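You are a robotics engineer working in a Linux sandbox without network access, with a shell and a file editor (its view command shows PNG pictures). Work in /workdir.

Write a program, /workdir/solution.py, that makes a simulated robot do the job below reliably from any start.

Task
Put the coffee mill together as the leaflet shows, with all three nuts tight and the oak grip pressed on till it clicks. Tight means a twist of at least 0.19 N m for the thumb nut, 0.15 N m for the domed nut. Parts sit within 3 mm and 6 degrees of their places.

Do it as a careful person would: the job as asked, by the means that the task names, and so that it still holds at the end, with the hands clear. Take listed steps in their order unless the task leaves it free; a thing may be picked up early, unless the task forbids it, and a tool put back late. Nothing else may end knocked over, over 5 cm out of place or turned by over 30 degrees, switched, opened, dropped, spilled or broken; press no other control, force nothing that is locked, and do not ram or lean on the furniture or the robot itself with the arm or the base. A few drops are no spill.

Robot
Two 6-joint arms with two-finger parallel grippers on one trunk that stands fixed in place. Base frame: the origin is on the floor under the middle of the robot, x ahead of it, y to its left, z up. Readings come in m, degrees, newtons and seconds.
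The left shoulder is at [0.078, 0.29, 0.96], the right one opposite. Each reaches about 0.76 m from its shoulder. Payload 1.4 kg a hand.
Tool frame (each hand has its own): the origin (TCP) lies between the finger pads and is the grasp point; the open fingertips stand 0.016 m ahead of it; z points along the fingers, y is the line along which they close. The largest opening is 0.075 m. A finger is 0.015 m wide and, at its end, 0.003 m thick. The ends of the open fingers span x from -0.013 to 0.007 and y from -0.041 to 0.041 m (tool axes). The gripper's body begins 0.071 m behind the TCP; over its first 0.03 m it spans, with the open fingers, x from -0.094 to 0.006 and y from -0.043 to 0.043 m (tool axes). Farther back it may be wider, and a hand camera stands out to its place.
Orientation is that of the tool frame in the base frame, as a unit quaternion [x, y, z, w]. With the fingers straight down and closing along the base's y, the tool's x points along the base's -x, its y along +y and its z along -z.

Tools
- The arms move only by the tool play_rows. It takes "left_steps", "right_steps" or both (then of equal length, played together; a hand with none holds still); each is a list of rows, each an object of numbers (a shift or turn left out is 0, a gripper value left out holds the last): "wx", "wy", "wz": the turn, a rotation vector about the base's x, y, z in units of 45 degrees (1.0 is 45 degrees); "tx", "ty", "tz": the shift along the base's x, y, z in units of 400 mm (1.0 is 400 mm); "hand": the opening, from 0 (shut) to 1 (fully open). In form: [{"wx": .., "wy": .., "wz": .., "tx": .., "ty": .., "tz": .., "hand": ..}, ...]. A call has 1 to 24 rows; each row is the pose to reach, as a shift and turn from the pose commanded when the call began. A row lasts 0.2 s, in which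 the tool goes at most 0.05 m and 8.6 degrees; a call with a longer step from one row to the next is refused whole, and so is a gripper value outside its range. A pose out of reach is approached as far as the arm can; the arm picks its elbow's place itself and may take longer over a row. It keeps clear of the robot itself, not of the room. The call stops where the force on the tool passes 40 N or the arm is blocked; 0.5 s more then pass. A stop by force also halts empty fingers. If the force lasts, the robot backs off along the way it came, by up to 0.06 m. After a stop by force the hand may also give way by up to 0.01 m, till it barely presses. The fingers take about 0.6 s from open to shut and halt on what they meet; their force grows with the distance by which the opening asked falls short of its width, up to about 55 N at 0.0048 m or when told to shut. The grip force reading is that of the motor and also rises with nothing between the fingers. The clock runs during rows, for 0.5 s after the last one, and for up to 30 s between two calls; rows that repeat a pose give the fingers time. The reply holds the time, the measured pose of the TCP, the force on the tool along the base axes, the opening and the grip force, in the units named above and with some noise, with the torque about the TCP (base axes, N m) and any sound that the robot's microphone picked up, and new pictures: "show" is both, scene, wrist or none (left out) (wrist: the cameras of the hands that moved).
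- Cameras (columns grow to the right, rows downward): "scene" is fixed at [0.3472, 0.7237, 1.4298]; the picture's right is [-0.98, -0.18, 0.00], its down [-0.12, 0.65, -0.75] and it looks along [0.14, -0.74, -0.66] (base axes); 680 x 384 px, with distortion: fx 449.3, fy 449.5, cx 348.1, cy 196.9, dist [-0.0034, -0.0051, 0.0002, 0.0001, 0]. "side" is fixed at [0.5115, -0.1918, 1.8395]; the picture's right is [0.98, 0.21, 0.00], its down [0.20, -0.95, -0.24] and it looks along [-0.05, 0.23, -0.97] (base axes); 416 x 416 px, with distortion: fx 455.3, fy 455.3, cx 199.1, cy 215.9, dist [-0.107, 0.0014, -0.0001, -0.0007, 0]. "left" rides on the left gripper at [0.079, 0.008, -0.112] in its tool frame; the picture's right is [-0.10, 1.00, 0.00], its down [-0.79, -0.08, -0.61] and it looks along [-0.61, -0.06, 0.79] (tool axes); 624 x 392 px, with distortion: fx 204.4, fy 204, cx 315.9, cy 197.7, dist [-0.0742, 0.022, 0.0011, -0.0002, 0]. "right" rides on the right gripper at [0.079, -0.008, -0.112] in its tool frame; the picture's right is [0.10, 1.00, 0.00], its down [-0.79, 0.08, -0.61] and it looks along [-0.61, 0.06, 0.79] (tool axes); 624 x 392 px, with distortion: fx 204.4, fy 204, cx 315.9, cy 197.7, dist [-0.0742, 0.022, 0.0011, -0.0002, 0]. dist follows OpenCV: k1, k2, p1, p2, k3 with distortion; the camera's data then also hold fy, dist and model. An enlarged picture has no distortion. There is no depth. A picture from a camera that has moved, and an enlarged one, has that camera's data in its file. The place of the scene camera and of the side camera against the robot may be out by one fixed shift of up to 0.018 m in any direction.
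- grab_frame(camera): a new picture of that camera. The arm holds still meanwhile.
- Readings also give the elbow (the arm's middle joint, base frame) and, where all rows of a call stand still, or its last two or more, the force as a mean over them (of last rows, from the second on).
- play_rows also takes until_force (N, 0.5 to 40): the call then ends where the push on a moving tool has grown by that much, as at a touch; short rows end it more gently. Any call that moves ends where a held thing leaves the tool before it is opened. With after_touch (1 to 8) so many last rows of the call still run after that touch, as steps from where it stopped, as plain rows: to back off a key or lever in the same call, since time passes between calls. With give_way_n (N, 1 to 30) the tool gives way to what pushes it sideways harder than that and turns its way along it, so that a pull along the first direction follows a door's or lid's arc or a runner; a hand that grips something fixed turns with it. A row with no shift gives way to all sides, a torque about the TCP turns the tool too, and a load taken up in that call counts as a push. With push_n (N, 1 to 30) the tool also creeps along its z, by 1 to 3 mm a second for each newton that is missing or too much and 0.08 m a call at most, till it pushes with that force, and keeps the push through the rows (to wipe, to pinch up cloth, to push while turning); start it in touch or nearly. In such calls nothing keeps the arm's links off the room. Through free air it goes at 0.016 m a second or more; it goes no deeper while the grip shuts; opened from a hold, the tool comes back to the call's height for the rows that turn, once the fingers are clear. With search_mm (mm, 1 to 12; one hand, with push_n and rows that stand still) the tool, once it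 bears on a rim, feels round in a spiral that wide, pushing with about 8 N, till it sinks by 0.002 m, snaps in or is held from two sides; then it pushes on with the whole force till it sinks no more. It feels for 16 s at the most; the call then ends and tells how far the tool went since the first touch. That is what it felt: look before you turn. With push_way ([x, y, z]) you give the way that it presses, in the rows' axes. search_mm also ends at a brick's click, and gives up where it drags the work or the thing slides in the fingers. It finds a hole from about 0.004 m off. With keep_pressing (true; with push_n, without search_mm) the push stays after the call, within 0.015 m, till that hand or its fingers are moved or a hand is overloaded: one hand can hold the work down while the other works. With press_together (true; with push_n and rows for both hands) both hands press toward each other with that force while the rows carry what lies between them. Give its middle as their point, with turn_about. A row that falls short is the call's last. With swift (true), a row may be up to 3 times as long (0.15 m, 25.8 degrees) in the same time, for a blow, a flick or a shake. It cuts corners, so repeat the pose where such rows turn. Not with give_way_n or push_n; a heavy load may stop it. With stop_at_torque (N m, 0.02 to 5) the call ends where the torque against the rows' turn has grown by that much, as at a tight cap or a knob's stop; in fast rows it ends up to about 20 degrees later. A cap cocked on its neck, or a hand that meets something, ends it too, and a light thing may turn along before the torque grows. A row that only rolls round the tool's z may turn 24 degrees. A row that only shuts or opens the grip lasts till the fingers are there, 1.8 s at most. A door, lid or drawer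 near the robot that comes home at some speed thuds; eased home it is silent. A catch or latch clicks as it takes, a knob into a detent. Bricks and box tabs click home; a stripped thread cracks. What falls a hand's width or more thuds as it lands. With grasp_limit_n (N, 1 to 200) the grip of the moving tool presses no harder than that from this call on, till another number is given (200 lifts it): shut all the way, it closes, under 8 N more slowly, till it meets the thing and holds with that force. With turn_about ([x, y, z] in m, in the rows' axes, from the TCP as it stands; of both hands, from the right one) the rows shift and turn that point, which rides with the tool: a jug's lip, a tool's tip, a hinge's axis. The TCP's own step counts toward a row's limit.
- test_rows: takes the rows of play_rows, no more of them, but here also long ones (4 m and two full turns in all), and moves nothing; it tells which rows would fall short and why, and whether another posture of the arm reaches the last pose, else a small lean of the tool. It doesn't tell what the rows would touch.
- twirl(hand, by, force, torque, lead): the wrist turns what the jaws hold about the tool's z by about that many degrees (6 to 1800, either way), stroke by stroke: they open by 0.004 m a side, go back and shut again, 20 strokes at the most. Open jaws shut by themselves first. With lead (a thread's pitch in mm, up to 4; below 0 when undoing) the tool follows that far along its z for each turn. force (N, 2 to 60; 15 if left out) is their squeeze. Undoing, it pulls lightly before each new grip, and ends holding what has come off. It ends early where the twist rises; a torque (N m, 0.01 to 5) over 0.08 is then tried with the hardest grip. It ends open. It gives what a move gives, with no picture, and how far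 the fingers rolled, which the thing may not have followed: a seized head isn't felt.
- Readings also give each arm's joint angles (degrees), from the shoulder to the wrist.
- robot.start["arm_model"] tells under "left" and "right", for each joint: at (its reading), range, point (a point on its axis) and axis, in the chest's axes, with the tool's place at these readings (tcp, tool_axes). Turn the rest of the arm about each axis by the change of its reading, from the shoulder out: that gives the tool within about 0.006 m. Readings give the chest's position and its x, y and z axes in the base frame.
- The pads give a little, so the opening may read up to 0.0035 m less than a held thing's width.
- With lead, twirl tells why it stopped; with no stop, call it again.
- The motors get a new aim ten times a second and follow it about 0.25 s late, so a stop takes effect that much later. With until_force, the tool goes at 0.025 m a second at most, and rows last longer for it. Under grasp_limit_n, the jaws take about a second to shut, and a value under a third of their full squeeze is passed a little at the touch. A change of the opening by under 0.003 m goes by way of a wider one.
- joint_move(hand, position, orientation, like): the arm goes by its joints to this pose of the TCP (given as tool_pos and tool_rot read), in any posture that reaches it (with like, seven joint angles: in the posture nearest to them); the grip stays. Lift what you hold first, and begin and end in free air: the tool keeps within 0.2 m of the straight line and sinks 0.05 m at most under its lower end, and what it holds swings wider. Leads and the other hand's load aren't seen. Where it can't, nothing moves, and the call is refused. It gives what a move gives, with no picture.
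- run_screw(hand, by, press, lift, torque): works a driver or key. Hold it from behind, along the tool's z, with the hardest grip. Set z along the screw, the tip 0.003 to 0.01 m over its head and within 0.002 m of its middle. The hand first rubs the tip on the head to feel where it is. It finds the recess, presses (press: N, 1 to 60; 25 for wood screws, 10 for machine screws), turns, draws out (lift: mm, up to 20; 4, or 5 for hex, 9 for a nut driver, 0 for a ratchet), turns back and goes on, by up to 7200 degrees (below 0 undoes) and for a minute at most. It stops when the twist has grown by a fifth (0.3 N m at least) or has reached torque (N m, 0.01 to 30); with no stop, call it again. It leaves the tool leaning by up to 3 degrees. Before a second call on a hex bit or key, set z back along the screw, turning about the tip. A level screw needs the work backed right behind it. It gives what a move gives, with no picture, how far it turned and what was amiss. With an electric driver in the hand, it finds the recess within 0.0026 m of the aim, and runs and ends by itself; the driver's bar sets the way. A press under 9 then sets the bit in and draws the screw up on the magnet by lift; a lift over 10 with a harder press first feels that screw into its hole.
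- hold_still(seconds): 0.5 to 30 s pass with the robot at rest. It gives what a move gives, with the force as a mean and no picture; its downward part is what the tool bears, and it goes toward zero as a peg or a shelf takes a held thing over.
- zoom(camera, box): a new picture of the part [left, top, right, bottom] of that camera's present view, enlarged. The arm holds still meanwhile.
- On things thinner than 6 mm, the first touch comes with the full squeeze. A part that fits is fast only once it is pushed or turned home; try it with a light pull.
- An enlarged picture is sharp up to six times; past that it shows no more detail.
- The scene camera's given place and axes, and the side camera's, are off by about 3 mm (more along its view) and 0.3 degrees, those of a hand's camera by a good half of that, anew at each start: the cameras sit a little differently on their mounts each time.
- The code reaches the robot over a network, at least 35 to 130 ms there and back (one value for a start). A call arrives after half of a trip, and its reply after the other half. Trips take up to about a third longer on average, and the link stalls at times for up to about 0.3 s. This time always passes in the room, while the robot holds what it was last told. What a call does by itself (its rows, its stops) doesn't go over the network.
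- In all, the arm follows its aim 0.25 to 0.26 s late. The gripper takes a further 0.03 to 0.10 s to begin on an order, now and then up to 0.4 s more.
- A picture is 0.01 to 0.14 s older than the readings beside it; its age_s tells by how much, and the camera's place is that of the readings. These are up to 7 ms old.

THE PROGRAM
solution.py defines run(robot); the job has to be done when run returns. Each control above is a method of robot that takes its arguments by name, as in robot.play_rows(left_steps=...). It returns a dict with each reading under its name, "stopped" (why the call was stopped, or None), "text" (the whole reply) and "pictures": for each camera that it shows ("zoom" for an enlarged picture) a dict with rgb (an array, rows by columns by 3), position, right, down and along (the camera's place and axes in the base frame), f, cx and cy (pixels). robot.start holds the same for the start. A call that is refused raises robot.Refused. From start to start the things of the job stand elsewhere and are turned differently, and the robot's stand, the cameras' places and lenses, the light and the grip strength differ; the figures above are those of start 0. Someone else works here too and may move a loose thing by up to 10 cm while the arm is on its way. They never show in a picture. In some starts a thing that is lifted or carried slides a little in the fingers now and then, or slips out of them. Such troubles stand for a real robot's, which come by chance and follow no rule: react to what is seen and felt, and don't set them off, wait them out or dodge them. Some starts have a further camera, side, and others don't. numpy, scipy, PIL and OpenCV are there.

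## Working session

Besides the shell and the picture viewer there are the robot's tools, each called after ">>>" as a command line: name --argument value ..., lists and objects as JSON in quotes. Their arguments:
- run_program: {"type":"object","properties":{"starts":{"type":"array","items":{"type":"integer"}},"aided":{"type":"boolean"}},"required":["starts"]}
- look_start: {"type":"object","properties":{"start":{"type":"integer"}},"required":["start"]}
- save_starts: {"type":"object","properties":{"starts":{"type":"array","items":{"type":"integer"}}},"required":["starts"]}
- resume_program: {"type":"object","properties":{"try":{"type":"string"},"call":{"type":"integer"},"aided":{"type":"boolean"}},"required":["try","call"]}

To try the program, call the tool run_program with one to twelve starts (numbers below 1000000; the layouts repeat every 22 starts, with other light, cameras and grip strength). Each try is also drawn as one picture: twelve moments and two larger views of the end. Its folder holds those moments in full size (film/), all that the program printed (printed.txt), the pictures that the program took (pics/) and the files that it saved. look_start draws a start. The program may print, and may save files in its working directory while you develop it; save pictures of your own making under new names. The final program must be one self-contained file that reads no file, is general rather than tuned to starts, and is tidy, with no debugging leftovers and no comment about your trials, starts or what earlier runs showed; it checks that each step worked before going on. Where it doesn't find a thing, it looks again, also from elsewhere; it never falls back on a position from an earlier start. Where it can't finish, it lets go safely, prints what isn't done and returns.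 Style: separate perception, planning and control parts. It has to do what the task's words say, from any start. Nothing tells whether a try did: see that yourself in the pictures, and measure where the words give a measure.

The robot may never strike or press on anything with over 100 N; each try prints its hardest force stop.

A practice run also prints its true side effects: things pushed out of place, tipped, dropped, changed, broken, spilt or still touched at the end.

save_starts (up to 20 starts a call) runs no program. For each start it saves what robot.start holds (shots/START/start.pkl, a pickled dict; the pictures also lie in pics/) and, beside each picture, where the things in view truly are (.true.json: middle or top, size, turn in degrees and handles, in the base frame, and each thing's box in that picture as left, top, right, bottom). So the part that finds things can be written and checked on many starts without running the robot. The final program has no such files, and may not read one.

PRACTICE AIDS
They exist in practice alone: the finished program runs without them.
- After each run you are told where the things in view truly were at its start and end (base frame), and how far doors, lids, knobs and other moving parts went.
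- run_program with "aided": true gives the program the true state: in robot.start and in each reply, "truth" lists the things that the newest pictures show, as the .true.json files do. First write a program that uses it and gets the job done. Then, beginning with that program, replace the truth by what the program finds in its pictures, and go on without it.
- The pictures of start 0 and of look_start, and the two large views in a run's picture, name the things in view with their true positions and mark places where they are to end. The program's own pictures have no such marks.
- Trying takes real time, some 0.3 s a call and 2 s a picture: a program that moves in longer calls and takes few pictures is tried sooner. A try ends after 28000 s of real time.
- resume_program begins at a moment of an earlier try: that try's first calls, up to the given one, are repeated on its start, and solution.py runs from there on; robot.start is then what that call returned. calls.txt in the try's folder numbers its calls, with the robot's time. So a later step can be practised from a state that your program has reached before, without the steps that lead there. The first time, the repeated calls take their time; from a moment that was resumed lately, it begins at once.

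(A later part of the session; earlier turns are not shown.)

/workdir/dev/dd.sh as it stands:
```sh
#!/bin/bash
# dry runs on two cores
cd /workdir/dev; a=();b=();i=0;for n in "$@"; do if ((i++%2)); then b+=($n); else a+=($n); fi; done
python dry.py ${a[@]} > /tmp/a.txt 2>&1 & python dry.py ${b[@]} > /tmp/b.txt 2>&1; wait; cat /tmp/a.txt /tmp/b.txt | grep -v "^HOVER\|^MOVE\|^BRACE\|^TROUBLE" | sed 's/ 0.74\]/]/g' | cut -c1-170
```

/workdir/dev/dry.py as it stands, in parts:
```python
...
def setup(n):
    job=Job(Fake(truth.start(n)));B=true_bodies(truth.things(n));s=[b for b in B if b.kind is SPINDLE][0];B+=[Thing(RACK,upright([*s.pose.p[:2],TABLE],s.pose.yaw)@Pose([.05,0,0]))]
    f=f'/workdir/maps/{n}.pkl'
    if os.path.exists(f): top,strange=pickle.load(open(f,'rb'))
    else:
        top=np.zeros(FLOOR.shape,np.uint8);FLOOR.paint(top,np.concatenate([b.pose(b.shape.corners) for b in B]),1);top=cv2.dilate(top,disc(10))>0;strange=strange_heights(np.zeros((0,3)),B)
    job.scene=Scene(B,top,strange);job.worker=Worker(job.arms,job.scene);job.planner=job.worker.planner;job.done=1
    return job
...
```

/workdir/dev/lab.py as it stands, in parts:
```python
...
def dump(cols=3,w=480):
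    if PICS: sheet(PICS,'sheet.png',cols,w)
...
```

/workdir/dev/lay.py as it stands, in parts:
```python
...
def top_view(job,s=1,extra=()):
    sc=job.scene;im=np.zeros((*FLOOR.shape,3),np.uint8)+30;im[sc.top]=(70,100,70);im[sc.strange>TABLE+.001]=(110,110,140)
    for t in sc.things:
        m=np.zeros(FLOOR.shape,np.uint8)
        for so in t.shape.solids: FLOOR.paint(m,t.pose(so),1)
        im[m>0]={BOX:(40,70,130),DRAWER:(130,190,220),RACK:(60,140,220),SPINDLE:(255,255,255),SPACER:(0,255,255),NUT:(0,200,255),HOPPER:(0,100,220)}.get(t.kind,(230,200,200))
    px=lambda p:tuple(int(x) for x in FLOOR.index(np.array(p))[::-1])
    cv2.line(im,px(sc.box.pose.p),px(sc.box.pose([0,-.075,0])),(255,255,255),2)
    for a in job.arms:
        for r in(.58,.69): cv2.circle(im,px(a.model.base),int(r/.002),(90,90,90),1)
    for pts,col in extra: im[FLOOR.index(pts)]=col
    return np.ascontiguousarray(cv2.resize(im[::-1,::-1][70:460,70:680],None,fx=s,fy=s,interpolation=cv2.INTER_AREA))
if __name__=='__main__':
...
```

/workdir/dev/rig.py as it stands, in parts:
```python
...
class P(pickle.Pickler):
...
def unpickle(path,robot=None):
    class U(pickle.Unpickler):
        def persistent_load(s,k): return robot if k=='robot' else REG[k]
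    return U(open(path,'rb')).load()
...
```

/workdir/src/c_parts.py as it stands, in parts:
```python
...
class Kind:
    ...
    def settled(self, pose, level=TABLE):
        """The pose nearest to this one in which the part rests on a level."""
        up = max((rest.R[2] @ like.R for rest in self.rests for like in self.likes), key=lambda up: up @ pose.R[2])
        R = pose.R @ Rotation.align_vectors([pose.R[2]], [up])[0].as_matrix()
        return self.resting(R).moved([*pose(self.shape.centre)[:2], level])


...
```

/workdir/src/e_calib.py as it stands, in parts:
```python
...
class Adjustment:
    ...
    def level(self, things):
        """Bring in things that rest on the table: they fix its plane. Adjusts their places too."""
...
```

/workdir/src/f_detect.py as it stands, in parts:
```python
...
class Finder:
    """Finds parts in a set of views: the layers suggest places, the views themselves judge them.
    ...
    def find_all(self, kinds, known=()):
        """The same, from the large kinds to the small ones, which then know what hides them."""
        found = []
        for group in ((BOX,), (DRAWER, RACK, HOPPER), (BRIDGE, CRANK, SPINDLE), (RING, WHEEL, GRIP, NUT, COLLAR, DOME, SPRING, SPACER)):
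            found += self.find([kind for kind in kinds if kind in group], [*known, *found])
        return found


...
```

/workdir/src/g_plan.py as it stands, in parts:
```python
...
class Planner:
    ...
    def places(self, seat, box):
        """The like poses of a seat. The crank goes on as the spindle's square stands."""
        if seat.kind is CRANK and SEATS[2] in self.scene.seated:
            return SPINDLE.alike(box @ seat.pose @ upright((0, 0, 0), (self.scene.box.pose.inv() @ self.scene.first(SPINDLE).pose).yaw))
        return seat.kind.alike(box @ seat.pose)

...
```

```bash
cd /workdir; cat src/c_parts.py
```

```text
from b_shapes import *


# ======================================================================================
# The parts of the mill (mm; each origin lies at the middle of the foot)
# ======================================================================================

TABLE = 0.74
LEDGE, LINTEL, POCKET, LID, STUD_TIP = 13.4, 55.3, 78.2, 87.5, 152.8
STUDS = (-54, 54)
PIN = 87.3


def box_shape():
    shape = Shape().block((-73.8, 73.8), (-77, 73.8), (0, LEDGE), 0.7, 0.5, 0.4).block((-45, 45), (55, 65), (LEDGE, LINTEL))
    shape.frame((-65, 65), (-65, 65), LID).circle(24.35, LID).circle(4.15, POCKET + 0.7)
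    shape.turned([(34.5, LID, 0), (24.35, LID, 0), (24.35, POCKET, 0), (0, POCKET, 0)])
    shape.line([(-45, -65, LEDGE), (-45, -65, LINTEL), (45, -65, LINTEL), (45, -65, LEDGE)], 0.7)
    shape.line([(x, y, LEDGE) for x, y in ((-45, -65), (-65, -65), (-65, 65), (65, 65), (65, -65), (45, -65))], 0.3)
    shape.line([(x, -65.4, z) for x, z in ((-28, 67), (28, 67), (28, 82.1), (-28, 82.1), (-28, 67))])
    for k in (-1, 1):
        shape.block((45 * k, 65 * k), (-65, 65), (LEDGE, LINTEL))
        shape.block((25.3 * k, 65 * k), (-65, 65), (LINTEL, LID)).block((-65, 65), (25.3 * k, 65 * k), (LINTEL, LID))
        for y in (-65, 65):
            shape.line([(65 * k, y, LEDGE), (65 * k, y, LID)], 0.7)
        shape.line([(x, y * k, LID) for x, y in ((-4.5, 24.3), (-4.5, 29.4), (4.5, 29.4), (4.5, 24.3))], 1, 1)
        shape.frame((-10.7, 10.7), (11.6 * k, 17.2 * k), POCKET + 0.7, 1, 2)
    for x in STUDS:
        shape.turned([(2.8, LID, 0), (2.8, 138, 1), (3, 138.1, 0), (3, 151.1, 0), (2, STUD_TIP, 1), (0, STUD_TIP, 0)], (x, 0), 1)
    return shape


def drawer_shape():
    shape = Shape().block((-50, 50), (-7.5, 0), (0, 46), 1, 0.5, 0.5).block((-37.7, 37.7), (0, 115.6), (0, 4.5))
    shape.block((-37.7, 37.7), (0, 7.1), (0, 40.1)).block((-37.7, 37.7), (109.7, 116.1), (0, 40.1))
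    shape.frame((-37.7, 37.7), (7.1, 109.7), 40.1, 0.8).frame((-37.7, 37.7), (7.1, 109.7), 4.5, 0.2)
    shape.line([(-40, 116.2, 40.1), (40, 116.2, 40.1)], 0.7).line([(-40, 117.1, 0), (40, 117.1, 0)], 0.3)
    for k in (-1, 1):
        shape.block((37.7 * k, 44.7 * k), (0, 115.6), (0, 40.1))
        shape.line([(44.7 * k, 0, 40.1), (44.7 * k, 111, 40.1)]).line([(44.7 * k, 0, 0), (44.7 * k, 111, 0)], 0.5)
    knob = Shape().turned([(0, 0, 0), (3.75, 0, 0), (3.75, 7.6, 0)], outline=1)
    knob.turned([(0, 7.6, 0), (8.5, 7.6, 1), (8.5, 18.9, 0.7), (5, 21.8, 0.5), (0, 21.8, 0)], outline=1)
    return shape.attach(knob, Pose(np.array([0, -7.5, 22]) * MM, rot_x(np.pi / 2)))


def ring_shape():
    shape = Shape().turned([(15.95, 0, 0.7), (21.1, 0, 0.2), (24.03, 1.95, 0.3), (24.03, 19.1, 1), (23, 20.1, 0.4),
                            (20.42, 20.1, 1), (15.95, 0, 0)])
    for k in (-1, 1):
        shape.block((-3.95, 3.95), (23.6 * k, 28.7 * k), (2, 8.4))
        shape.line([(x, y * k, 8.4) for x, y in ((-3.95, 23.7), (-3.95, 28.7), (3.95, 28.7), (3.95, 23.7))], 1, 1)
        for x in (-3.95, 3.95):
            shape.line([(x, 28.7 * k, 2), (x, 28.7 * k, 8.4)], 0.7, 1).line([(x, 23.7 * k, 2), (x, 23.7 * k, 8.4)], 0.5, 1)
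    return shape


def tube(radius, bore, height, chamfer):
    return Shape().turned([(bore, 0, 0.3), (radius - 0.3, 0, 0.6), (radius, 0.4, 0), (radius, height - chamfer, 0.5),
                           (radius - 0.6, height, 1), (bore, height, 1), (bore, 0, 0)])


def spindle_shape():
    shape = Shape().turned([(0, 0, 0), (2.5, 0, 0), (4.05, 2, 0), (4.05, 15.8, 0), (14.35, 15.8, 0.7), (8.05, 35.6, 0.7), (0, 35.6, 0)], outline=1)
    shape.turned([(6, 35.6, 0.5), (6, 122.2, 0.5), (5.5, 122.7, 0.5), (0, 122.7, 0)], outline=1)
    return with_square(shape)


def with_square(shape):
    shape.block((-3.4, 3.4), (-3.4, 3.4), (122.7, 132.2), 1, 1, 0.5)
    return shape.turned([(2.95, 132.2, 0), (2.95, 143.8, 0), (2, 145, 0.7), (0, 145, 0)], outline=1)


class Grasp:
    """The tool's pose in a part's frame, the width between the fingers, and how little it is liked.

    A rough grasp serves to move a part about the table, but not to fit it."""

    def __init__(self, tool, width, cost=0.0, rough=False):
        self.tool, self.width, self.cost, self.rough = tool, width, cost, rough


def pinches(tips, width, azimuths=(0,), leans=range(-30, 51, 10), slant=0, cost=0.0, rough=False):
    """Grasps whose fingertips reach down to a point (mm, degrees)."""
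    grasps = []
    for azimuth in azimuths:
        R = rot_x(slant * DEG) @ tool_turn(azimuth * DEG)
        for lean in np.array(leans) * DEG:
            pad = np.array(tips) - R[:, 2] * (7 * np.cos(lean) + 6 * abs(np.sin(lean)))
            grasps.append(Grasp(Pose(pad * MM, R @ rot_y(-lean)) @ Pose([0, 0, -10 * MM]), width * MM, cost, rough))
    return grasps


class Kind:
    """A sort of part. It looks the same in so many turns about its axis, and is held with a squeeze (N).

    Its rests are the ways in which it can lie on a level plane, the first one on its foot."""

    ROUND = 24

    def __init__(self, name, shape, grasps=(), turns=ROUND, squeeze=20, count=1, reversible=False):
        self.name, self.shape, self.grasps = name, shape, list(grasps)
        self.turns, self.squeeze, self.count = turns, squeeze, count
        self.rests = [self.resting(np.eye(3))]
        self.likes = [upright((0, 0, 0), 2 * np.pi * k / turns) for k in range(turns)]
        if reversible:
            self.likes += [Pose(2 * shape.centre * UP, rot_x(np.pi)) @ like for like in self.likes]

    def alike(self, pose):
        return [pose @ like for like in self.likes]

    def resting(self, R):
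        return Pose([*-(R @ self.shape.centre)[:2], -(self.shape.corners @ R[2]).min()], R)

    def may_lie(self, R, point, width, leans=range(-40, 51, 10)):
        """Add a rest, and grasps across it round a point of the part (mm)."""
        rest = self.resting(R)
        x, y, z = rest(np.array(point) * MM) / MM
        self.rests.append(rest)
        self.grasps += [Grasp(rest.inv() @ grasp.tool, grasp.width, 0.3)
                        for grasp in pinches((x, y, max(z - 8, 2.5)), width, ALONG, leans)]

    def settled(self, pose, level=TABLE):
        """The pose nearest to this one in which the part rests on a level."""
        up = max((rest.R[2] @ like.R for rest in self.rests for like in self.likes), key=lambda up: up @ pose.R[2])
        R = pose.R @ Rotation.align_vectors([pose.R[2]], [up])[0].as_matrix()
        return self.resting(R).moved([*pose(self.shape.centre)[:2], level])


class Thing(Body):
    """A part at a pose. Its merit tells how surely it was recognised."""

    def __init__(self, kind, pose):
        super().__init__(kind.shape, pose)
        self.kind, self.merit = kind, 1.0


ALONG, ACROSS = (0, 180), (90, 270)
MILD = range(-20, 31, 10)
BOX = Kind("box", box_shape(), [
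    grasp for azimuth in range(0, 360, 90) for k in (-1, 1)
    for grasp in pinches(rot_z(azimuth * DEG) @ [-3, 43.5 * k, 77], 43, [azimuth], range(-10, 41, 10))], 1, 200)
DRAWER = Kind("drawer", drawer_shape(), (
    pinches((0, -0.2, 27), 14.6, ALONG, MILD) + pinches((0, 113, 22), 7, ALONG, MILD, cost=0.5)
    + pinches((41.2, 45, 22), 7, ACROSS, MILD, cost=0.2) + pinches((-41.2, 45, 22), 7, ACROSS, MILD, cost=0.2)), 1, 200)
RACK = Kind("rack", Shape().block((-74, 74), (-26.5, 26.5), (0, 22), 1, 0.5, 0.7)
            .circle(8, 22, 0.5, (-50, 0)).circle(8, 22, 0.5).circle(8, 22, 0.5, (50, 0)), turns=2)
RACK_HOLES = [Pose(np.array([x, 0, 7]) * MM) for x in (-50, 0, 50)]
RING = Kind("ring burr", ring_shape(), [grasp for azimuth in range(0, 180, 15) for grasp in pinches(
    (0, 0, 12), 47, [azimuth], MILD, cost=0.5 * np.cos(azimuth * DEG) ** 8)]
    + pinches((0, 0, 10), 47, range(0, 180, 15), (40, 50), rough=True), 2, 35)
SPINDLE = Kind("spindle", spindle_shape(), pinches((0, 0, 97), 12, range(0, 90, 15), range(-30, 61, 10)), 4, 200)
SPACER = Kind("spacer", tube(7.45, 3.3, 42.2, 0.5),
              pinches((0, 0, 20), 15) + pinches((0, 0, 29), 15, leans=(54, 57, 60), rough=True), count=2, reversible=True)
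HOPPER = Kind("hopper", Shape().turned([(25.8, 0, 0.5), (28.9, 0, 0.5), (28.9, 10.7, 0.5), (43.05, 41, 1), (39.72, 41, 1),
                                        (21.4, 10.6, 0.7), (25.8, 9, 0), (25.8, 0, 0)]),
              pinches((0, 34.8, 28.6), 4.5, ALONG, range(-30, 41, 10), slant=-28), squeeze=200)
BRIDGE = Kind("bridge", Shape().block((-66, 66), (-12, 12), (0, 11.9), 1, 0.3, 0.7)
              .turned([(6.35, 11.9, 0), (10.55, 11.9, 0.7), (10.55, 16, 1), (6.35, 16, 1), (6.35, 11.9, 0)])
              .circle(3.6, 11.9, 1, (STUDS[0], 0)).circle(3.6, 11.9, 1, (STUDS[1], 0)),
              [grasp for x in (0, -18, 18, -40) for grasp in pinches((x, 0, 2.5), 24, cost=(x / 35) ** 2)], 2, 200)
NUT = Kind("thumb nut", tube(11.95, 3.35, 12.05, 1.15), pinches((0, 0, 3), 24.5), count=2)
SPRING = Kind("spring", Shape().turned([(7.6, 0, 0), (8.5, 0.4, 0.5), (8.9, 1.3, 0), (8.9, 14.7, 0), (8.5, 15.6, 0), (7.6, 16, 0),
                                        (6.8, 15.6, 0.3), (6.3, 14.7, 0), (6.3, 1.3, 0), (7.6, 0, 0)], outline=1),
              pinches((0, 0, 7), 18), squeeze=15, reversible=True)
WHEEL = Kind("grind wheel", tube(20.47, 6.46, 12.1, 0.85), pinches((0, 0, 3), 41))
COLLAR = Kind("collar", tube(13.07, 6.47, 10.1, 0.5), pinches((0, 0, 2.5), 26))
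CRANK = Kind("crank", Shape().block((-11.1, 97), (-9.5, 9.5), (0, 11.5), 1, 0.3, 0.7).frame((-4, 4), (-4, 4), 11.5, 1, 1.5)
             .turned([(4, 11.5, 0.3), (4, 33, 0), (2.65, 34.7, 1), (0, 34.7, 0)], (PIN, 0), 1),
             [grasp for x in (15, 35, 60) for grasp in pinches((x, 0, 2.5), 19, ALONG, cost=((x - 30) / 35) ** 2)], 1, 200)
DOME = Kind("domed nut", Shape().turned([(0, 0, 0), (12.4, 0.3, 0.5), (12.4, 13.5, 0.5), (11.1, 15, 0.7), (10.6, 17, 0), (9.2, 19.8, 0),
                                         (5.6, 22.1, 0), (3, 23, 0), (0, 23.4, 0)], outline=1), pinches((0, 0, 3), 24.8))
GRIP = Kind("oak grip", Shape().turned([(0, 0, 0), (10.57, 0, 0.7), (12.18, 8.3, 0), (13.5, 16.6, 0), (13.42, 24, 0.7), (13.3, 29.8, 0),
                                        (10.98, 35.15, 0.7), (0, 36.4, 0)], outline=1), pinches((0, 0, 14), 26.6), squeeze=200)
KINDS = (BOX, DRAWER, RACK, HOPPER, BRIDGE, CRANK, RING, WHEEL, SPINDLE, GRIP, NUT, COLLAR, DOME, SPRING, SPACER)

# Colours as tints: the logarithms of red to green, of blue to green and of green.
COLOURS = {BOX: (0.30, -0.20, 4.1), DRAWER: (0.18, -0.25, 4.7), RACK: (0.2, -0.3, 4.9), HOPPER: (0.34, -0.37, 4.1),
           BRIDGE: (0.02, 0.01, 4.1), CRANK: (0, 0, 4.2), RING: (-0.04, -0.05, 4.4), WHEEL: (0.02, 0.01, 4.1),
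           SPINDLE: (0.06, -0.10, 4.7), GRIP: (0.27, -0.37, 4.6), NUT: (0.19, -0.68, 4.55), COLLAR: (0.02, -0.04, 5.2),
           DOME: (-0.02, -0.03, 4.8), SPRING: (0.01, -0.02, 4.85), SPACER: (0.12, -0.6, 4.4)}

# Points on the brass plate and the brass knob, which tell the front from the back.
BRASS = (0.2, -0.6, 4.55)
FRONTS = {BOX: np.array([*product(range(-22, 23, 4), [-66], (71, 78))]) * MM,
          DRAWER: np.array([(8.8 * np.sin(a), y, 22 + 8.8 * np.cos(a)) for a in (-0.8, -0.4, 0, 0.4, 0.8) for y in (-18, -21, -24)]) * MM}

SPACER.may_lie(rot_y(90 * DEG), (0, 0, 24), 15)
SPINDLE.may_lie(rot_y(94.5 * DEG), (0, 0, 100), 12)
SPRING.may_lie(rot_y(90 * DEG), (0, 0, 10), 18)
GRIP.may_lie(rot_y(90 * DEG), (0, 0, 21), 27)
DOME.may_lie(rot_y(90 * DEG), (0, 0, 10), 24.8)

# Where a fingertip bears best on the long parts when it draws them over the table.
HOLDS = {BRIDGE: [(STUDS[0], 0, 11.9), (0, 0, 16), (STUDS[1], 0, 11.9)], CRANK: [(0, 0, 11.5), (35, 0, 11.5), (65, 0, 11.5)]}

SPINDLE_TOP = with_square(Shape())
STUD_PAIR = Shape()
for stud in STUDS:
    STUD_PAIR.turned([(3, LID, 0), (3, STUD_TIP, 0), (0, STUD_TIP, 0)], (stud, 0))
DRAWER_PUSHES = pinches((0, -33, 14), 0, ALONG, range(-20, 41, 10))


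class Seat:
    """Where a part belongs in the box's frame (mm).

    Its foot comes down from over everything, finds an opening at each gate, and is let go at rest."""

    def __init__(self, kind, place, gates=(), over=0, rest=None, play=0.6, twist=0.0):
        self.kind, self.pose = kind, Pose(np.array(place) * MM)
        self.gates, self.over = np.array(gates) * MM, max((over, *gates)) * MM
        self.rest, self.play, self.twist = (rest or place[2]) * MM, play * MM, twist


SHOULDER, SQUARE, SPINDLE_TIP = 184.5, 194, 206.8
SEATS = (
    Seat(DRAWER, (0, -65, LEDGE)),
    Seat(RING, (0, 0, POCKET), [LID], play=0.7),
    Seat(SPINDLE, (0, 0, 61.8), [POCKET], over=98.3),
    *(Seat(SPACER, (x, 0, LID), [STUD_TIP]) for x in STUDS),
    Seat(HOPPER, (0, 0, LID), [98.3], over=SPINDLE_TIP, play=1.0),
    Seat(BRIDGE, (0, 0, 129.6), [SHOULDER, STUD_TIP], over=SPINDLE_TIP),
    *(Seat(NUT, (x, 0, 141.5), [STUD_TIP], rest=147, twist=0.29) for x in STUDS),
    Seat(SPRING, (0, 0, 145.5), [SHOULDER], over=SPINDLE_TIP),
    Seat(WHEEL, (0, 0, 161.5), [SHOULDER], over=SPINDLE_TIP),
    Seat(COLLAR, (0, 0, 173.5), [SHOULDER], over=SPINDLE_TIP),
    Seat(CRANK, (0, 0, SHOULDER), [SPINDLE_TIP, SQUARE]),
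    Seat(DOME, (0, 0, 196), [SPINDLE_TIP], rest=201, twist=0.28),
    Seat(GRIP, (PIN, 0, 196), [219], rest=203),
)
```

```bash
cd /workdir; time dev/dd.sh 0 1 6 7 8 11 13 14 15 16 17 19 20 21
```

```text
== layout 0
work place 5.27 left [0.42 0.18] -94.00 from [0.53 0.12] -94.00
SHIFT drawer 1.00 left  [0.39 0.3 ] [0.38 0.31] lean 0.00 tilt 0.00
SHIFT crank 0.58 left  [0.41 0.18] [0.43 0.51] lean 10.00 tilt 0.00
SHIFT ring burr 1.69 left  [0.35 0.13] [0.35 0.53] lean 0.00 tilt 0.00
cpu 31 sim 582
== layout 6
work place 6.05 left [0.36 0.09] -146.00 from [0.5  0.09] -41.00
SHIFT drawer 1.12 left  [0.26 0.1 ] [0.36 0.41] lean 0.00 tilt 0.00
SHIFT thumb nut 0.09 left  [0.34 0.02] [0.26 0.02] lean 0.00 tilt 0.00
SHIFT spacer 1.71 left  [ 0.42 -0.   ] [0.45 0.31] lean 0.00 tilt 0.00
SHIFT spacer 1.72 left  [0.39 0.04] [0.24 0.05] lean 0.00 tilt 0.00
cpu 60 sim 591
== layout 8
work place 4.68 right [0.34 0.06] -15.00 from [0.51 0.06] -90.00
SHIFT bridge 1.80 right  [ 0.34 -0.04 ] [ 0.42 -0.16 ] lean 0.00 tilt 0.00
SHIFT crank 0.45 left  [0.36 0.1 ] [0.33 0.48] lean 10.00 tilt 0.00
SHIFT collar 6.89 right rake [ 0.68 -0.05 ] [ 0.69 -0.07 ] lean 38.00 tilt 0.00
cpu 45 sim 602
== layout 13
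work place 4.23 right [0.32 0.06] -14.00 from [0.42 0.17] -44.00
SHIFT crank 0.45 left  [0.32 0.01] [0.41 0.48] lean 0.00 tilt 0.00
SHIFT spring 1.82 left  [0.4  0.03] [0.42 0.39] lean 20.00 tilt 0.00
cpu 30 sim 563
== layout 15
work place 5.88 left [0.38 0.18] -135.00 from [0.51 0.06] -90.00
SHIFT drawer 0.93 left  [0.35 0.28] [0.41 0.49] lean 0.00 tilt 0.00
SHIFT bridge 3.06 right  [ 0.5  -0.09 ] [ 0.5  -0.16 ] lean 0.00 tilt 0.00
SHIFT spring 1.78 left  [0.43 0.16] [0.42 0.32] lean 10.00 tilt 0.00
SHIFT ring burr 2.29 left  [0.67 0.18] [0.38 0.47] lean 40.00 tilt 0.00
cpu 41 sim 594
== layout 17
work place 4.09 right [0.3  0.06] -17.00 from [0.46 0.12] -47.00
SHIFT drawer 2.18 left  [0.21 0.19] [0.38 0.7 ] lean 10.00 tilt 0.00
FAIL the arm finds no free way
cpu 20 sim 13
== layout 20
work place 4.42 right [0.32 0.12] -167.00 from [0.42 0.11] 133.00
SHIFT drawer 1.37 left  [0.19 0.11] [0.36 0.46] lean 0.00 tilt 0.00
SHIFT thumb nut 0.03 left  [0.29 0.06] [ 0.27 -0.01 ] lean 0.00 tilt 0.00
cpu 18 sim 546
== layout 1
work place 4.36 left [0.32 0.15] 95.00 from [0.54 0.18] 95.00
SHIFT domed nut 0.10 left  [0.41 0.12] [0.37 0.48] lean 0.00 tilt 0.00
SHIFT spring 1.65 left  [0.39 0.07] [0.35 0.02] lean 0.00 tilt 0.00
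cpu 29 sim 552
== layout 7
work place 4.17 right [ 0.42 -0.18 ] -89.00 from [ 0.51 -0.21 ] -89.00
SHIFT crank 0.58 right  [ 0.38 -0.22 ] [ 0.49 -0.01 ] lean 10.00 tilt 0.00
cpu 39 sim 520
== layout 11
work place 4.61 left [0.32 0.06] 177.00 from [0.52 0.03] 177.00
SHIFT crank 0.23 left  [0.39 0.05] [0.41 0.52] lean 0.00 tilt 0.00
SHIFT oak grip 0.10 left  [ 0.38 -0.   ] [0.43 0.2 ] lean 0.00 tilt 0.00
SHIFT thumb nut 0.07 left  [0.33 0.  ] [0.4  0.42] lean 0.00 tilt 0.00
cpu 29 sim 579
== layout 14
work place 5.18 left [0.4  0.21] -135.00 from [0.51 0.06] -90.00
SHIFT drawer 1.01 left  [0.3  0.23] [0.38 0.49] lean 0.00 tilt 0.00
SHIFT crank 0.35 left  [0.38 0.04] [0.52 0.34] lean 0.00 tilt 0.00
cpu 52 sim 551
== layout 16
work place 5.73 left [0.34 0.06] 67.00 from [0.57 0.1 ] 52.00
SHIFT crank 0.49 left  [0.33 0.04] [0.31 0.41] lean 0.00 tilt 0.00
SHIFT collar 1.27 left  [0.43 0.15] [0.37 0.37] lean 0.00 tilt 0.00
SHIFT spring 1.67 left  [0.33 0.16] [0.42 0.4 ] lean 0.00 tilt 0.00
SHIFT drawer 3.71 left  [0.32 0.28] [0.39 0.21] lean 0.00 tilt 0.00
cpu 56 sim 617
== layout 19
work place 4.96 left [0.38 0.18] -136.00 from [0.44 0.16] -46.00
SHIFT drawer 1.08 left  [0.23 0.2 ] [0.28 0.45] lean 0.00 tilt 0.00
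SHIFT spacer 3.31 left  [0.7  0.05] [0.35 0.07] lean 60.00 tilt 0.00
cpu 37 sim 548
== layout 21
work place 4.87 right [0.28 0.03] -1.00 from [ 0.54 -0.19 ] -46.00
SHIFT drawer 1.04 left  [ 0.27 -0.06 ] [0.3  0.19] lean 0.00 tilt 0.00
SHIFT crank 0.84 left  [ 0.35 -0.17 ] [0.35 0.45] lean 20.00 tilt 0.00
cpu 55 sim 593
real	4m57.938s
user	8m55.243s
sys	0m7.055s
```

```bash
cd /workdir/dev; cat > lay2.py <<'E'
from lay import *
ims=[]
for n in map(int,sys.argv[1:]):
    im=top_view(setup(n),1);cv2.putText(im,str(n),(5,22),0,.8,(0,255,255),2);ims.append(im)
if len(ims)%2: ims+=[ims[0]*0]
cv2.imwrite('v.png',np.vstack([np.hstack(ims[i:i+2]) for i in range(0,len(ims),2)]))
E
sed -i 's/\[70:460,70:680\]/[70:500,0:700]/' lay.py; python lay2.py 5 10 12 17 8 4; cat /workdir/src/a_base.py | sed -n 1,190p
```

```text
from copy import copy
from functools import cache, cached_property, partial
from itertools import combinations, islice, product

import cv2
import numpy as np
from scipy import ndimage, sparse
from scipy.linalg import block_diag
from scipy.optimize import linear_sum_assignment
from scipy.spatial import ConvexHull, KDTree
from scipy.spatial.transform import Rotation

cv2.setNumThreads(1)

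MM = 0.001
DEG = np.pi / 180
UP = np.array([0.0, 0.0, 1.0])
SIDES = ("left", "right")


class Trouble(Exception):
    """A step did not work out."""


# ======================================================================================
# Geometry
# ======================================================================================

def rot_x(a):
    c, s = np.cos(a), np.sin(a)
    return np.array([[1, 0, 0], [0, c, -s], [0, s, c]])


def rot_y(a):
    c, s = np.cos(a), np.sin(a)
    return np.array([[c, 0, s], [0, 1, 0], [-s, 0, c]])


def rot_z(a):
    c, s = np.cos(a), np.sin(a)
    return np.array([[c, -s, 0], [s, c, 0], [0, 0, 1]])


def rot_exp(w):
    return cv2.Rodrigues(np.asarray(w, float))[0]


def rot_log(R):
    return Rotation.from_matrix(R).as_rotvec()


def wrap(a, period=2 * np.pi):
    return (a + period / 2) % period - period / 2


def unit(v):
    return v / np.maximum(np.linalg.norm(v, axis=-1, keepdims=True), 1e-12)


def norm(v):
    return float(np.linalg.norm(v))


def heading(a):
    return np.array([np.cos(a), np.sin(a), 0.0])


def carry(lever):
    """How a shift and turn about one point read about another, which lies at the lever from it."""
    return np.block([[np.eye(3), np.cross(np.eye(3), lever).T], [np.zeros((3, 3)), np.eye(3)]])


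class Pose:
    """A rigid placement: rotation R and position p."""

    __slots__ = ("R", "p")

    def __init__(self, p=(0, 0, 0), R=None):
        self.p = np.array(p, float)
        self.R = np.eye(3) if R is None else R

    def __matmul__(self, other):
        return Pose(self.R @ other.p + self.p, self.R @ other.R)

    def __call__(self, points):
        return np.asarray(points, float) @ self.R.T + self.p

    def inv(self):
        return Pose(-self.R.T @ self.p, self.R.T)

    def local(self, points):
        return (np.asarray(points, float) - self.p) @ self.R

    def moved(self, shift):
        return Pose(self.p + shift, self.R)

    def nudged(self, step):
        """Shifted by step[:3] and turned about its own origin by step[3:]."""
        return Pose(self.p + step[:3], rot_exp(step[3:]) @ self.R)

    def step_to(self, other):
        return np.r_[other.p - self.p, rot_log(other.R @ self.R.T)]

    @property
    def yaw(self):
        return float(np.arctan2(self.R[1, 0] - self.R[0, 1], self.R[0, 0] + self.R[1, 1]))

    @property
    def tilt(self):
        return float(np.arccos(np.clip(self.R[2, 2], -1, 1)))


def upright(p, yaw=0.0):
    return Pose(p, rot_z(yaw))


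def tool_turn(azimuth, lean=0.0):
    """Fingers down, their tips leaning towards the azimuth, closing level and across it."""
    return rot_z(azimuth) @ rot_y(np.pi - lean)


class Kinematics:
    """One arm. Joints: azimuth, shoulder, elbow, wrist pitch, wrist swing, roll (radians)."""

    SHOULDER, UPPER, WRIST = 0.02, 0.264, 0.074
    FORE = np.array([-0.06, 0.0, 0.245])
    TOOL = np.array([0.044, 0.0, 0.1662])

    def __init__(self, side, start):
        model = start["arm_model"][side]
        self.side = side
        self.sign = -1.0 if side == "left" else 1.0
        self.base = np.array([*model["point"][0][:2], round(start["chest position"][2], 3)])
        ends = np.array([self.from_reading(q) for q in np.array(model["range"]).T])
        self.low, self.high = ends.min(0), ends.max(0)

    def from_reading(self, q):
        s = self.sign
        return np.array([s * q[0], q[1], q[3], q[4], s * (q[5] - 90), s * q[6]]) * DEG

    def chain(self, q):
        """The tool's pose, and a point on each joint's axis with its direction."""
        turn = rot_z(q[0])
        shoulder = self.base + turn[:, 0] * self.SHOULDER
        elbow = shoulder + turn @ rot_y(q[1])[:, 2] * self.UPPER
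        pitch = elbow + turn @ rot_y(q[1] + q[2]) @ self.FORE
        link = turn @ rot_y(q[1] + q[2] + q[3])
        wrist = pitch + link[:, 2] * self.WRIST
        R = link @ rot_x(q[4]) @ rot_z(q[5])
        points = np.array([self.base, shoulder, elbow, pitch, wrist, wrist])
        axes = np.array([UP, turn[:, 1], turn[:, 1], turn[:, 1], link[:, 0], R[:, 2]])
        return Pose(wrist + R @ self.TOOL, R), points, axes

    def forward(self, q):
        return self.chain(q)[0]

    def jacobian(self, q):
        pose, points, axes = self.chain(q)
        return np.hstack([np.cross(axes, pose.p - points), axes]).T

    def inverse(self, pose):
        """Joint angles with the elbow up, or None where the arm is too short."""
        wrist = pose.p - pose.R @ self.TOOL - self.base
        azimuth = np.arctan2(wrist[1], wrist[0])
        M = rot_z(-azimuth) @ pose.R
        swing = -np.arcsin(np.clip(M[1, 2], -1, 1))
        pitch = np.arctan2(M[0, 2], M[2, 2]) % (2 * np.pi)
        roll = np.arctan2(M[1, 0], M[1, 1])
        out = np.hypot(wrist[0], wrist[1]) - self.SHOULDER - self.WRIST * np.sin(pitch)
        up = wrist[2] - self.WRIST * np.cos(pitch)
        fore = np.hypot(self.FORE[0], self.FORE[2])
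        cos = (out ** 2 + up ** 2 - self.UPPER ** 2 - fore ** 2) / (2 * self.UPPER * fore)
        if abs(cos) > 1:
            return None
        bend = np.arccos(cos)
        shoulder = np.arctan2(out, up) - np.arctan2(fore * np.sin(bend), self.UPPER + fore * cos)
        elbow = bend - np.arctan2(self.FORE[0], self.FORE[2])
        return np.array([azimuth, shoulder, elbow, pitch - shoulder - elbow, swing, roll])

    def joints(self, reply):
        """Joint angles, refined by the finer readings of the tool and the elbow."""
        q = self.from_reading(reply[self.side + "_joint angles"])
        tool = Pose(reply[self.side + "_tool_pos"], Rotation.from_quat(reply[self.side + "_tool_rot"]).as_matrix())
        pose, points, axes = self.chain(q)
        J = self.jacobian(q)
        elbow = np.cross(axes, points[2] - points).T * [1, 1, 0, 0, 0, 0]
        A = np.vstack([J[:3] / 1e-4, J[3:] / 1e-3, elbow / 1.5e-4, np.eye(6) / 6e-4])
        gap = pose.step_to(tool)
        b = np.r_[gap[:3] / 1e-4, gap[3:] / 1e-3, (reply[self.side + "_elbow"] - points[2]) / 1.5e-4, np.zeros(6)]
        return q + np.linalg.lstsq(A, b, rcond=None)[0]
```

View /workdir/dev/v.png

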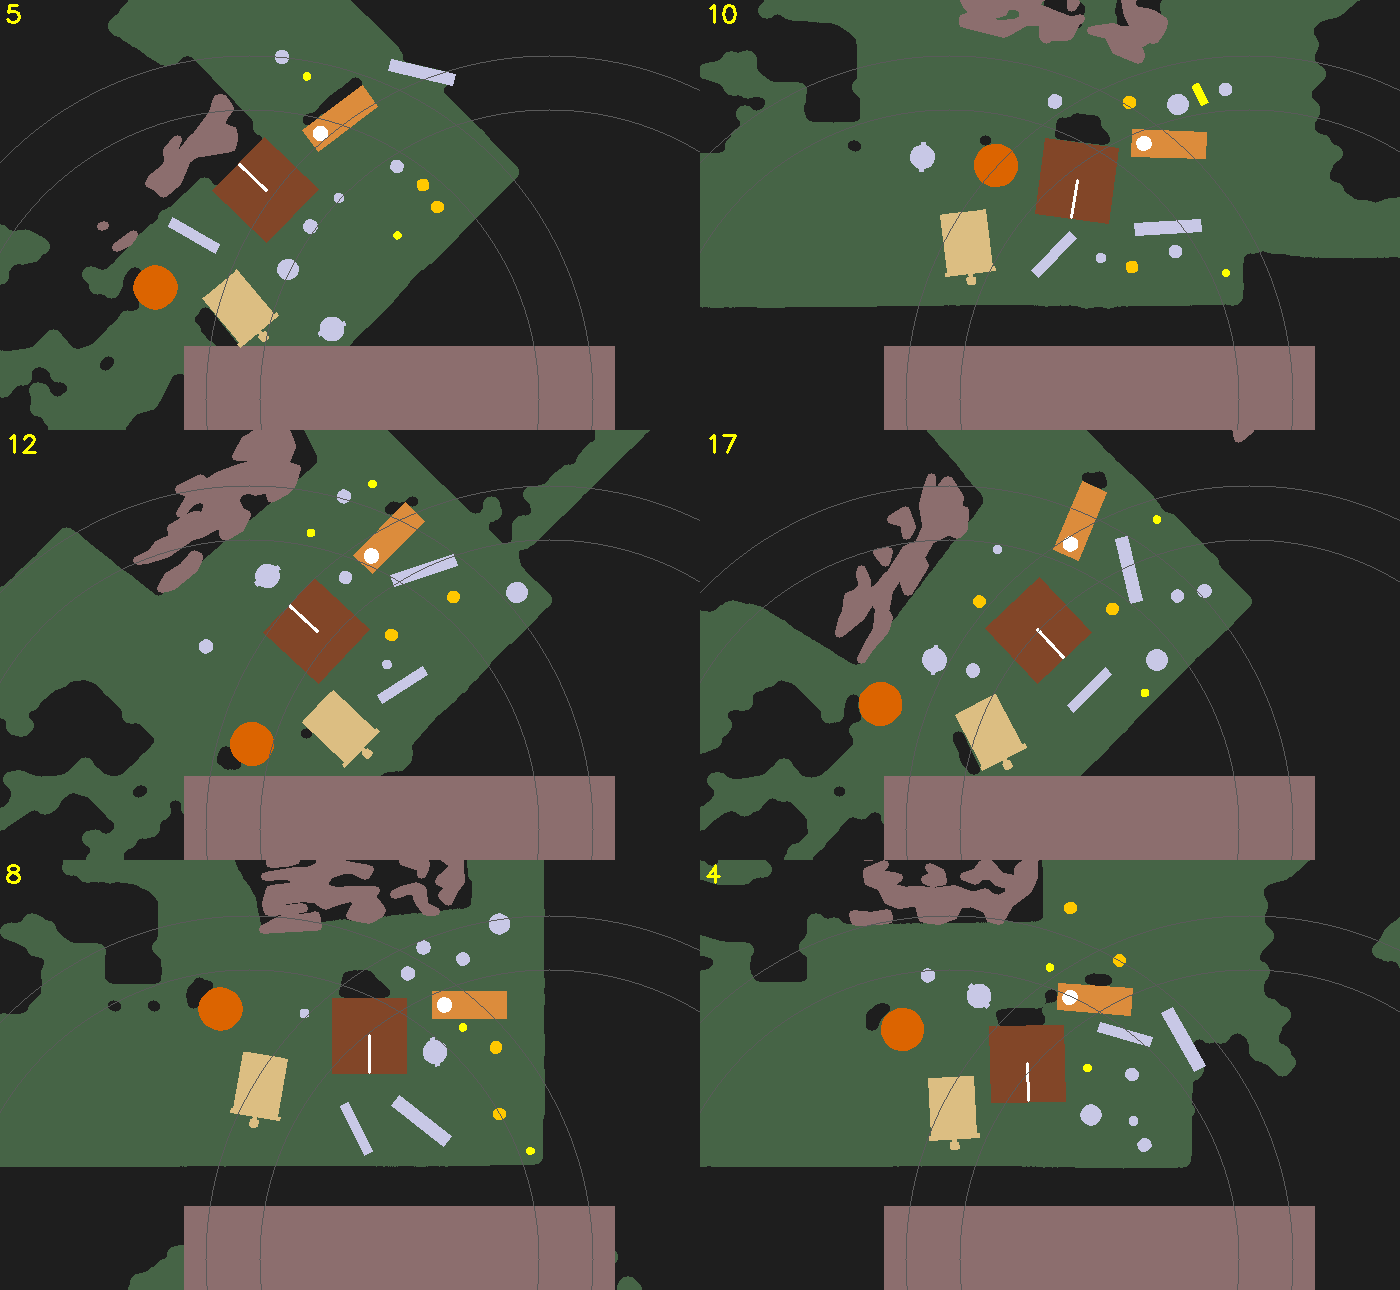

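```bash
cd /workdir/dev; cat cache.py; cat e1.py; ls ../cache; ls ../runs | tail -30; sed -n 95,212p ../src/e_calib.py
```

```text
from rig import *
from load import *
import glob
builtins.log=lambda *a:None
for f in sys.argv[1:]:
    n=int(f.split('start')[-1]);A,T,D=load(f)
    with open(f'/workdir/cache/{n}.pkl','wb') as o: P(o).dump(A)
    print(n,end=' ',flush=True)
from rig import *
from load import *
builtins.log=lambda *a:None
def truths(n):
    B=true_bodies(truth.things(n));s=[b for b in B if b.kind is SPINDLE][0]
    return B+[Thing(RACK,upright([*s.pose.p[:2],TABLE],s.pose.yaw)@Pose([.05,0,0]))]
def report(F,found,kinds,B):
    for k in dict.fromkeys(kinds):
        T=[b for b in B if b.kind is k];d=lambda t:min(norm(t.centre-b.centre) for b in T)
        mine=[t for t in found if t.kind is k];rest=sorted([t for t in F.all if t.kind is k and d(t)>.012 and not any(overlap(t,o) for o in found if o.kind is not k)],key=lambda t:-t.merit)[:1]
        ok=len(mine)==len(T) and all(d(t)<.009 for t in mine)
        if k in(BOX,DRAWER,CRANK,BRIDGE,RING,RACK) and mine: dy=wrap(mine[0].pose.yaw-T[0].pose.yaw,2*np.pi/k.turns)/DEG;ok&=abs(dy)<6
        else: dy=0
        f=lambda t:'m%.2f d%.1f z%.1f'%(t.merit,d(t)/MM,(t.pose.p[2]-TABLE)/MM)
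        if not ok or V or (rest and rest[0].merit>min(t.merit for t in mine)-.15) or min(t.merit for t in mine)<.45:
            print('  ','ok ' if ok else 'BAD',k.name,' | '.join(map(f,mine)),'dy%.0f'%dy,'|| rival',*[f(t)+str(t.centre[:2]) for t in rest],'' if ok else ['true']+[f(t) for t in F.all if t.kind is k and d(t)<.012])
V='-v' in sys.argv
G=Grid((.1,-.62),(.88,.62),1.5*MM)
if __name__=='__main__':
  for n in [int(a) for a in sys.argv[1:] if a!='-v']:
    A=unpickle(f'/workdir/cache/{n}.pkl');B=truths(n);views=[v for _,_,vs in A.shots for v in vs]
    t0=time.process_time();print('==',n,n%22)
    found=Finder(views,G,5).find_all([BOX,DRAWER,HOPPER,BRIDGE,CRANK,WHEEL,COLLAR,NUT,NUT]);t1=time.process_time()
    for t in found: t.pose=upright([*t.pose.p[:2],TABLE],t.pose.yaw)
    A.level(found,[]);t2=time.process_time();F=Finder(views,G,1.5);known=[]
    for kinds in ([BOX],[DRAWER,RACK,HOPPER],[BRIDGE,CRANK,SPINDLE],[RING,WHEEL,GRIP,NUT,NUT,COLLAR,DOME,SPRING,SPACER,SPACER]):
        f=F.find(kinds,known);report(F,f,kinds,B);known+=f
    print('   cpu %.1f %.1f %.1f'%(t1-t0,t2-t1,time.process_time()-t2),len(found))
0.pkl
1.pkl
10.pkl
12.pkl
13.pkl
137.pkl
139.pkl
141.pkl
142.pkl
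18.pkl
19.pkl
2.pkl
20.pkl
3.pkl
4.pkl
9.pkl
025_start20
026_start20
027_start20
028_start20
029_start20
030_start20
031_start20
032_start20
033_start20
034_start0
034_start1
034_start10
034_start12
034_start13
034_start18
034_start19
034_start2
034_start3
034_start4
034_start9
035_start11
035_start14
035_start15
035_start16
035_start17
035_start21
035_start5
035_start6
035_start7
035_start8
    count = np.bincount(spot)
    distinct = np.bincount(np.unique(spot * len(views) + seen_in) // len(views))
    keep = ((count >= 3) & (count == distinct))[spot]
    return seen_in[keep], np.unique(spot[keep], return_inverse=True)[1], np.concatenate(pixels)[keep]


def sum_by(index, values, count):
    total = np.zeros((count, *values.shape[1:]))
    np.add.at(total, index, values)
    return total


class Adjustment:
    """Adjusts the calibrations until the views agree on the spots and things they share.

    Each shot is (calibration, joints, views), its views taken from one pose. The spots that
    the pictures share end up as places; each shot may be off by a little play of its own."""

    PLAY = np.repeat([0.6 * MM, 0.2 * DEG], 3)

    def __init__(self, shots):
        self.shots, self.views = shots, [views[0] for _, _, views in shots]
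        self.arms = list(dict.fromkeys(calibration for calibration, _, _ in shots))
        self.seen_in, self.spot, pixels = feature_tracks(self.views)
        if len(pixels) < 100:
            raise Trouble("the pictures share too few spots to calibrate the arms")
        self.count, self.play = self.spot.max() + 1, np.zeros((len(shots), 6))
        self.f = np.array([view.f for view in self.views])[self.seen_in, None]
        self.seen = (pixels - np.array([view.centre for view in self.views])[self.seen_in]) / self.f
        R, eye = self.cameras()
        rays = np.einsum("nij,nj->ni", R, unit(np.c_[self.seen, np.ones(len(pixels))]))
        across = np.eye(3) - rays[:, :, None] * rays[:, None]
        self.places = np.linalg.solve(
            sum_by(self.spot, across + 0.01 * np.eye(3), self.count),
            sum_by(self.spot, across @ eye[..., None] + 0.01 * (eye + 0.5 * rays)[..., None], self.count))[..., 0]
        for turn, slack in enumerate(np.r_[np.geomspace(20, 0.5, 22), [0.5] * 4]):
            if turn < 4 or turn % 4 == 0:
                self.linearise()
            self.step(slack)

    def cameras(self):
        return (np.array([getattr(view.pose, part) for view in self.views])[self.seen_in] for part in "Rp")

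    def linearise(self):
        n, size = len(self.shots), len(Calibration.ERRORS)
        self.M = np.c_[np.zeros((6 * n, size * len(self.arms))), np.eye(6 * n)]
        for i, (calibration, q, _) in enumerate(self.shots):
            self.M[6 * i:6 * i + 6, size * self.arms.index(calibration):][:, :size] = calibration.sensitivity(q)

    def eliminate(self, seen_in, item, A, B, r):
        """Normal equations of the views alone, from rows A (item), B (view) and misses r;
        and the items' steps as a function of the views' step."""
        n, count = len(self.shots), item.max() + 1
        At, Bt = A.transpose(0, 2, 1), B.transpose(0, 2, 1)
        loose = np.linalg.inv(sum_by(item, At @ A, count) + 300 * np.eye(3))
        tie = sum_by(item * n + seen_in, Bt @ A, count * n).reshape(count, 6 * n, 3)
        pull, eased = sum_by(item, At @ r, count), tie @ loose
        H = block_diag(*sum_by(seen_in, Bt @ B, n)) - np.tensordot(eased, tie, ((0, 2), (0, 2)))
        g = sum_by(seen_in, Bt @ r, n).ravel() - (eased @ pull).sum(0)[:, 0]
        return H, g, loose, lambda step: (loose @ (pull - tie.transpose(0, 2, 1) @ step[:, None]))[..., 0]

    def step(self, slack, more_H=0, more_g=0):
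        R, eye = self.cameras()
        offset = self.places[self.spot] - eye
        c = np.einsum("nji,nj->ni", R, offset)
        depth, axes = np.maximum(c[:, 2:], 0.03), R.transpose(0, 2, 1)
        miss = (self.seen - c[:, :2] / depth) * self.f
        w = 1 / (0.5 * np.sqrt(1 + (miss ** 2).sum(1, keepdims=True) / slack ** 2))
        A = (self.f * w / depth)[..., None] * (axes[:, :2] - (c[:, :2] / depth)[..., None] * axes[:, 2:])
        B = np.concatenate([-A, np.cross(A, offset[:, None])], 2)
        H, g, loose, follow = self.eliminate(self.seen_in, self.spot, A, B, (miss * w)[..., None])
        for i, (calibration, q, views) in enumerate(self.shots):
            tip = views[0].pose(calibration.mount.inv().p)
            J = carry(tip - views[0].pose.p)[:3] / (10 * MM)
            H[6 * i:6 * i + 6, 6 * i:6 * i + 6] += J.T @ J
            g[6 * i:6 * i + 6] += J.T @ (calibration.arm.forward(q).p - tip) / (10 * MM)
        stiffness = np.r_[np.tile(Calibration.ERRORS, len(self.arms)), np.tile(self.PLAY, len(self.shots))] ** -2
        values = np.concatenate([calibration.values for calibration in self.arms] + [self.play.ravel()])
        step = np.linalg.solve(self.M.T @ (H + more_H) @ self.M + np.diag(stiffness), self.M.T @ (g + more_g) - stiffness * values)
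        self.places += follow(self.M @ step)
        self.play += step[-self.play.size:].reshape(-1, 6)
        for calibration, change in zip(self.arms, step[:-self.play.size].reshape(len(self.arms), -1)):
            calibration.values += change
        for (calibration, q, views), play in zip(self.shots, self.play):
            for view in views:
                view.move_to(calibration.camera(q).nudged(play))
        worst = np.zeros(self.count)
        np.maximum.at(worst, self.spot, np.linalg.norm(miss, axis=1))
        self.sure = (worst < 1.0) & (np.trace(loose, axis1=1, axis2=2) < (4 * MM) ** 2)
        return self.M @ step

    def level(self, things):
        """Bring in things that rest on the table: they fix its plane. Adjusts their places too."""
        sightings = []
        for i, (_, _, views) in enumerate(self.shots):
            for k, thing in enumerate(things):
                view = max(views, key=lambda v: v.f * v.inside(v.project(thing.pose(thing.shape.corners[::7]))).all())
                if view.inside(view.project(thing.centre), 10) and thing.shape.radius * view.scale(thing.centre) > 9:
                    fit = Fit([thing], spread(4, 1.5), [body for body in things if body is not thing]).locate(view)
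                    if fit.quality > 0.55 and fit.shown > 25:
                        sightings.append((i, k, view.pose.inv() @ fit.pose, fit))
        seen_in, item = np.array([s[:2] for s in sightings]).reshape(-1, 2).T
        if len(set(item)) < 3:
            raise Trouble("too few parts are in sight to find the table")
        for slack in (30, 10, 5, 3, 3, 3):
            A, B, r = [], [], []
            for i, k, seen, fit in sightings:
                camera, pose = self.views[i].pose, things[k].pose
                root = np.linalg.cholesky(np.linalg.inv(fit.cov + spread(0.15, 0.05))).T
                miss = root @ pose.step_to(camera @ seen)
                w = 1 / np.sqrt(1 + (miss @ miss) / slack ** 2)
                A.append(w * root[:, [0, 1, 5]])
                B.append(-w * root @ carry(pose.p - camera.p))
                r.append(w * miss[:, None])
            H, g, _, follow = self.eliminate(seen_in, item, np.array(A), np.array(B), np.array(r))
            for thing, (x, y, yaw) in zip(things, follow(self.step(0.5, H, g))):
                thing.pose = thing.pose.nudged([x, y, 0, 0, 0, yaw])
        log('level', np.bincount(seen_in), np.bincount(item), np.median([norm(x) for x in r]))
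```

```bash
cd /workdir/dev; for n in 11 14 15 16 17 21 5 6 7 8; do echo -n "../runs/035_start$n "; done > /tmp/l; (python cache.py $(cut -d' ' -f1-5 /tmp/l) &  python cache.py $(cut -d' ' -f6-10 /tmp/l); wait); cat load.py | head -20
cat > lay3.py <<'E'
from lay import *
ims=[]
for n in map(int,sys.argv[1:]):
    A=unpickle(f'/workdir/cache/{n}.pkl');job=setup(n)
    things=Finder([v for _,_,vs in A.shots for v in vs],BENCH,5).find_all([BOX,DRAWER,HOPPER,BRIDGE,CRANK,WHEEL,COLLAR,NUT,NUT])
    for t in things: t.pose=t.kind.settled(t.pose)
    builtins.log=lambda *a:0
    A.level(things)
    with open(f'/workdir/cache/L{n}.pkl','wb') as o: P(o).dump(A)
    p=A.places[A.sure];flat=np.abs(p[:,2]-TABLE)<.004;low=p[:,2]<TABLE-.03
    ex=[(p[flat]+[dx,dy,0],(255,255,0)) for dx in(0,.002) for dy in(0,.002)]+[(p[low]+[dx,dy,0],(0,0,255)) for dx in(0,.002) for dy in(0,.002)]
    im=top_view(job,1,ex);cv2.putText(im,str(n),(5,22),0,.8,(0,255,255),2);ims.append(im)
cv2.imwrite('v.png',np.vstack([np.hstack(ims[i:i+2]) for i in range(0,len(ims),2)]))
E
python lay3.py 5 10 17 4
```

```text
11 21 14 5 15 6 16 7 17 8 import sys;sys.path[:0]=["/workdir/dev","/workdir/src"];import dbg
from draw import *
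from e_calib import *
import time,truth
SH={'mill box':BOX,'grounds drawer':DRAWER,'ring burr':RING,'burr spindle':SPINDLE,'copper hopper':HOPPER,'iron bridge':BRIDGE,'coil spring':SPRING,'grind wheel':WHEEL,'nylon collar':COLLAR,'iron crank':CRANK,'long brass spacer':SPACER,'domed nut':DOME,'oak grip':GRIP,'thumb nut':NUT}
def true_pose(t):
    S=SH[t['name']].shape;R=rot_z(t['yaw']*DEG)
    if t['tilt']>45: R=R@rot_y(np.pi/2);return Pose(np.array(t['centre'])-R@S.centre,R)
    p=np.array(t['centre'])-R@S.centre;p[2]=t['foot_top_z'][0];return Pose(p,R)
def true_bodies(T):
    B=[]
    for t in T:
        if t['name'] in SH: b=Thing(SH[t['name']],true_pose(t));b.name=t['name'];B.append(b)
    return B
def load(folder):
    D=pickle.load(open(folder+'/survey.pkl','rb'));C={s:Calibration(s,D['start']) for s in SIDES};shots=[]
    for side,q,vs in D['raw']:
        c=C[side];shots.append((c,q,[View(*v,c.camera(q),gripper(c.tool(q),.075)) for v in vs]))
    A=Adjustment(shots)
    return A,D.get('T') or truth.things(int(folder.split('start')[-1])),D
```

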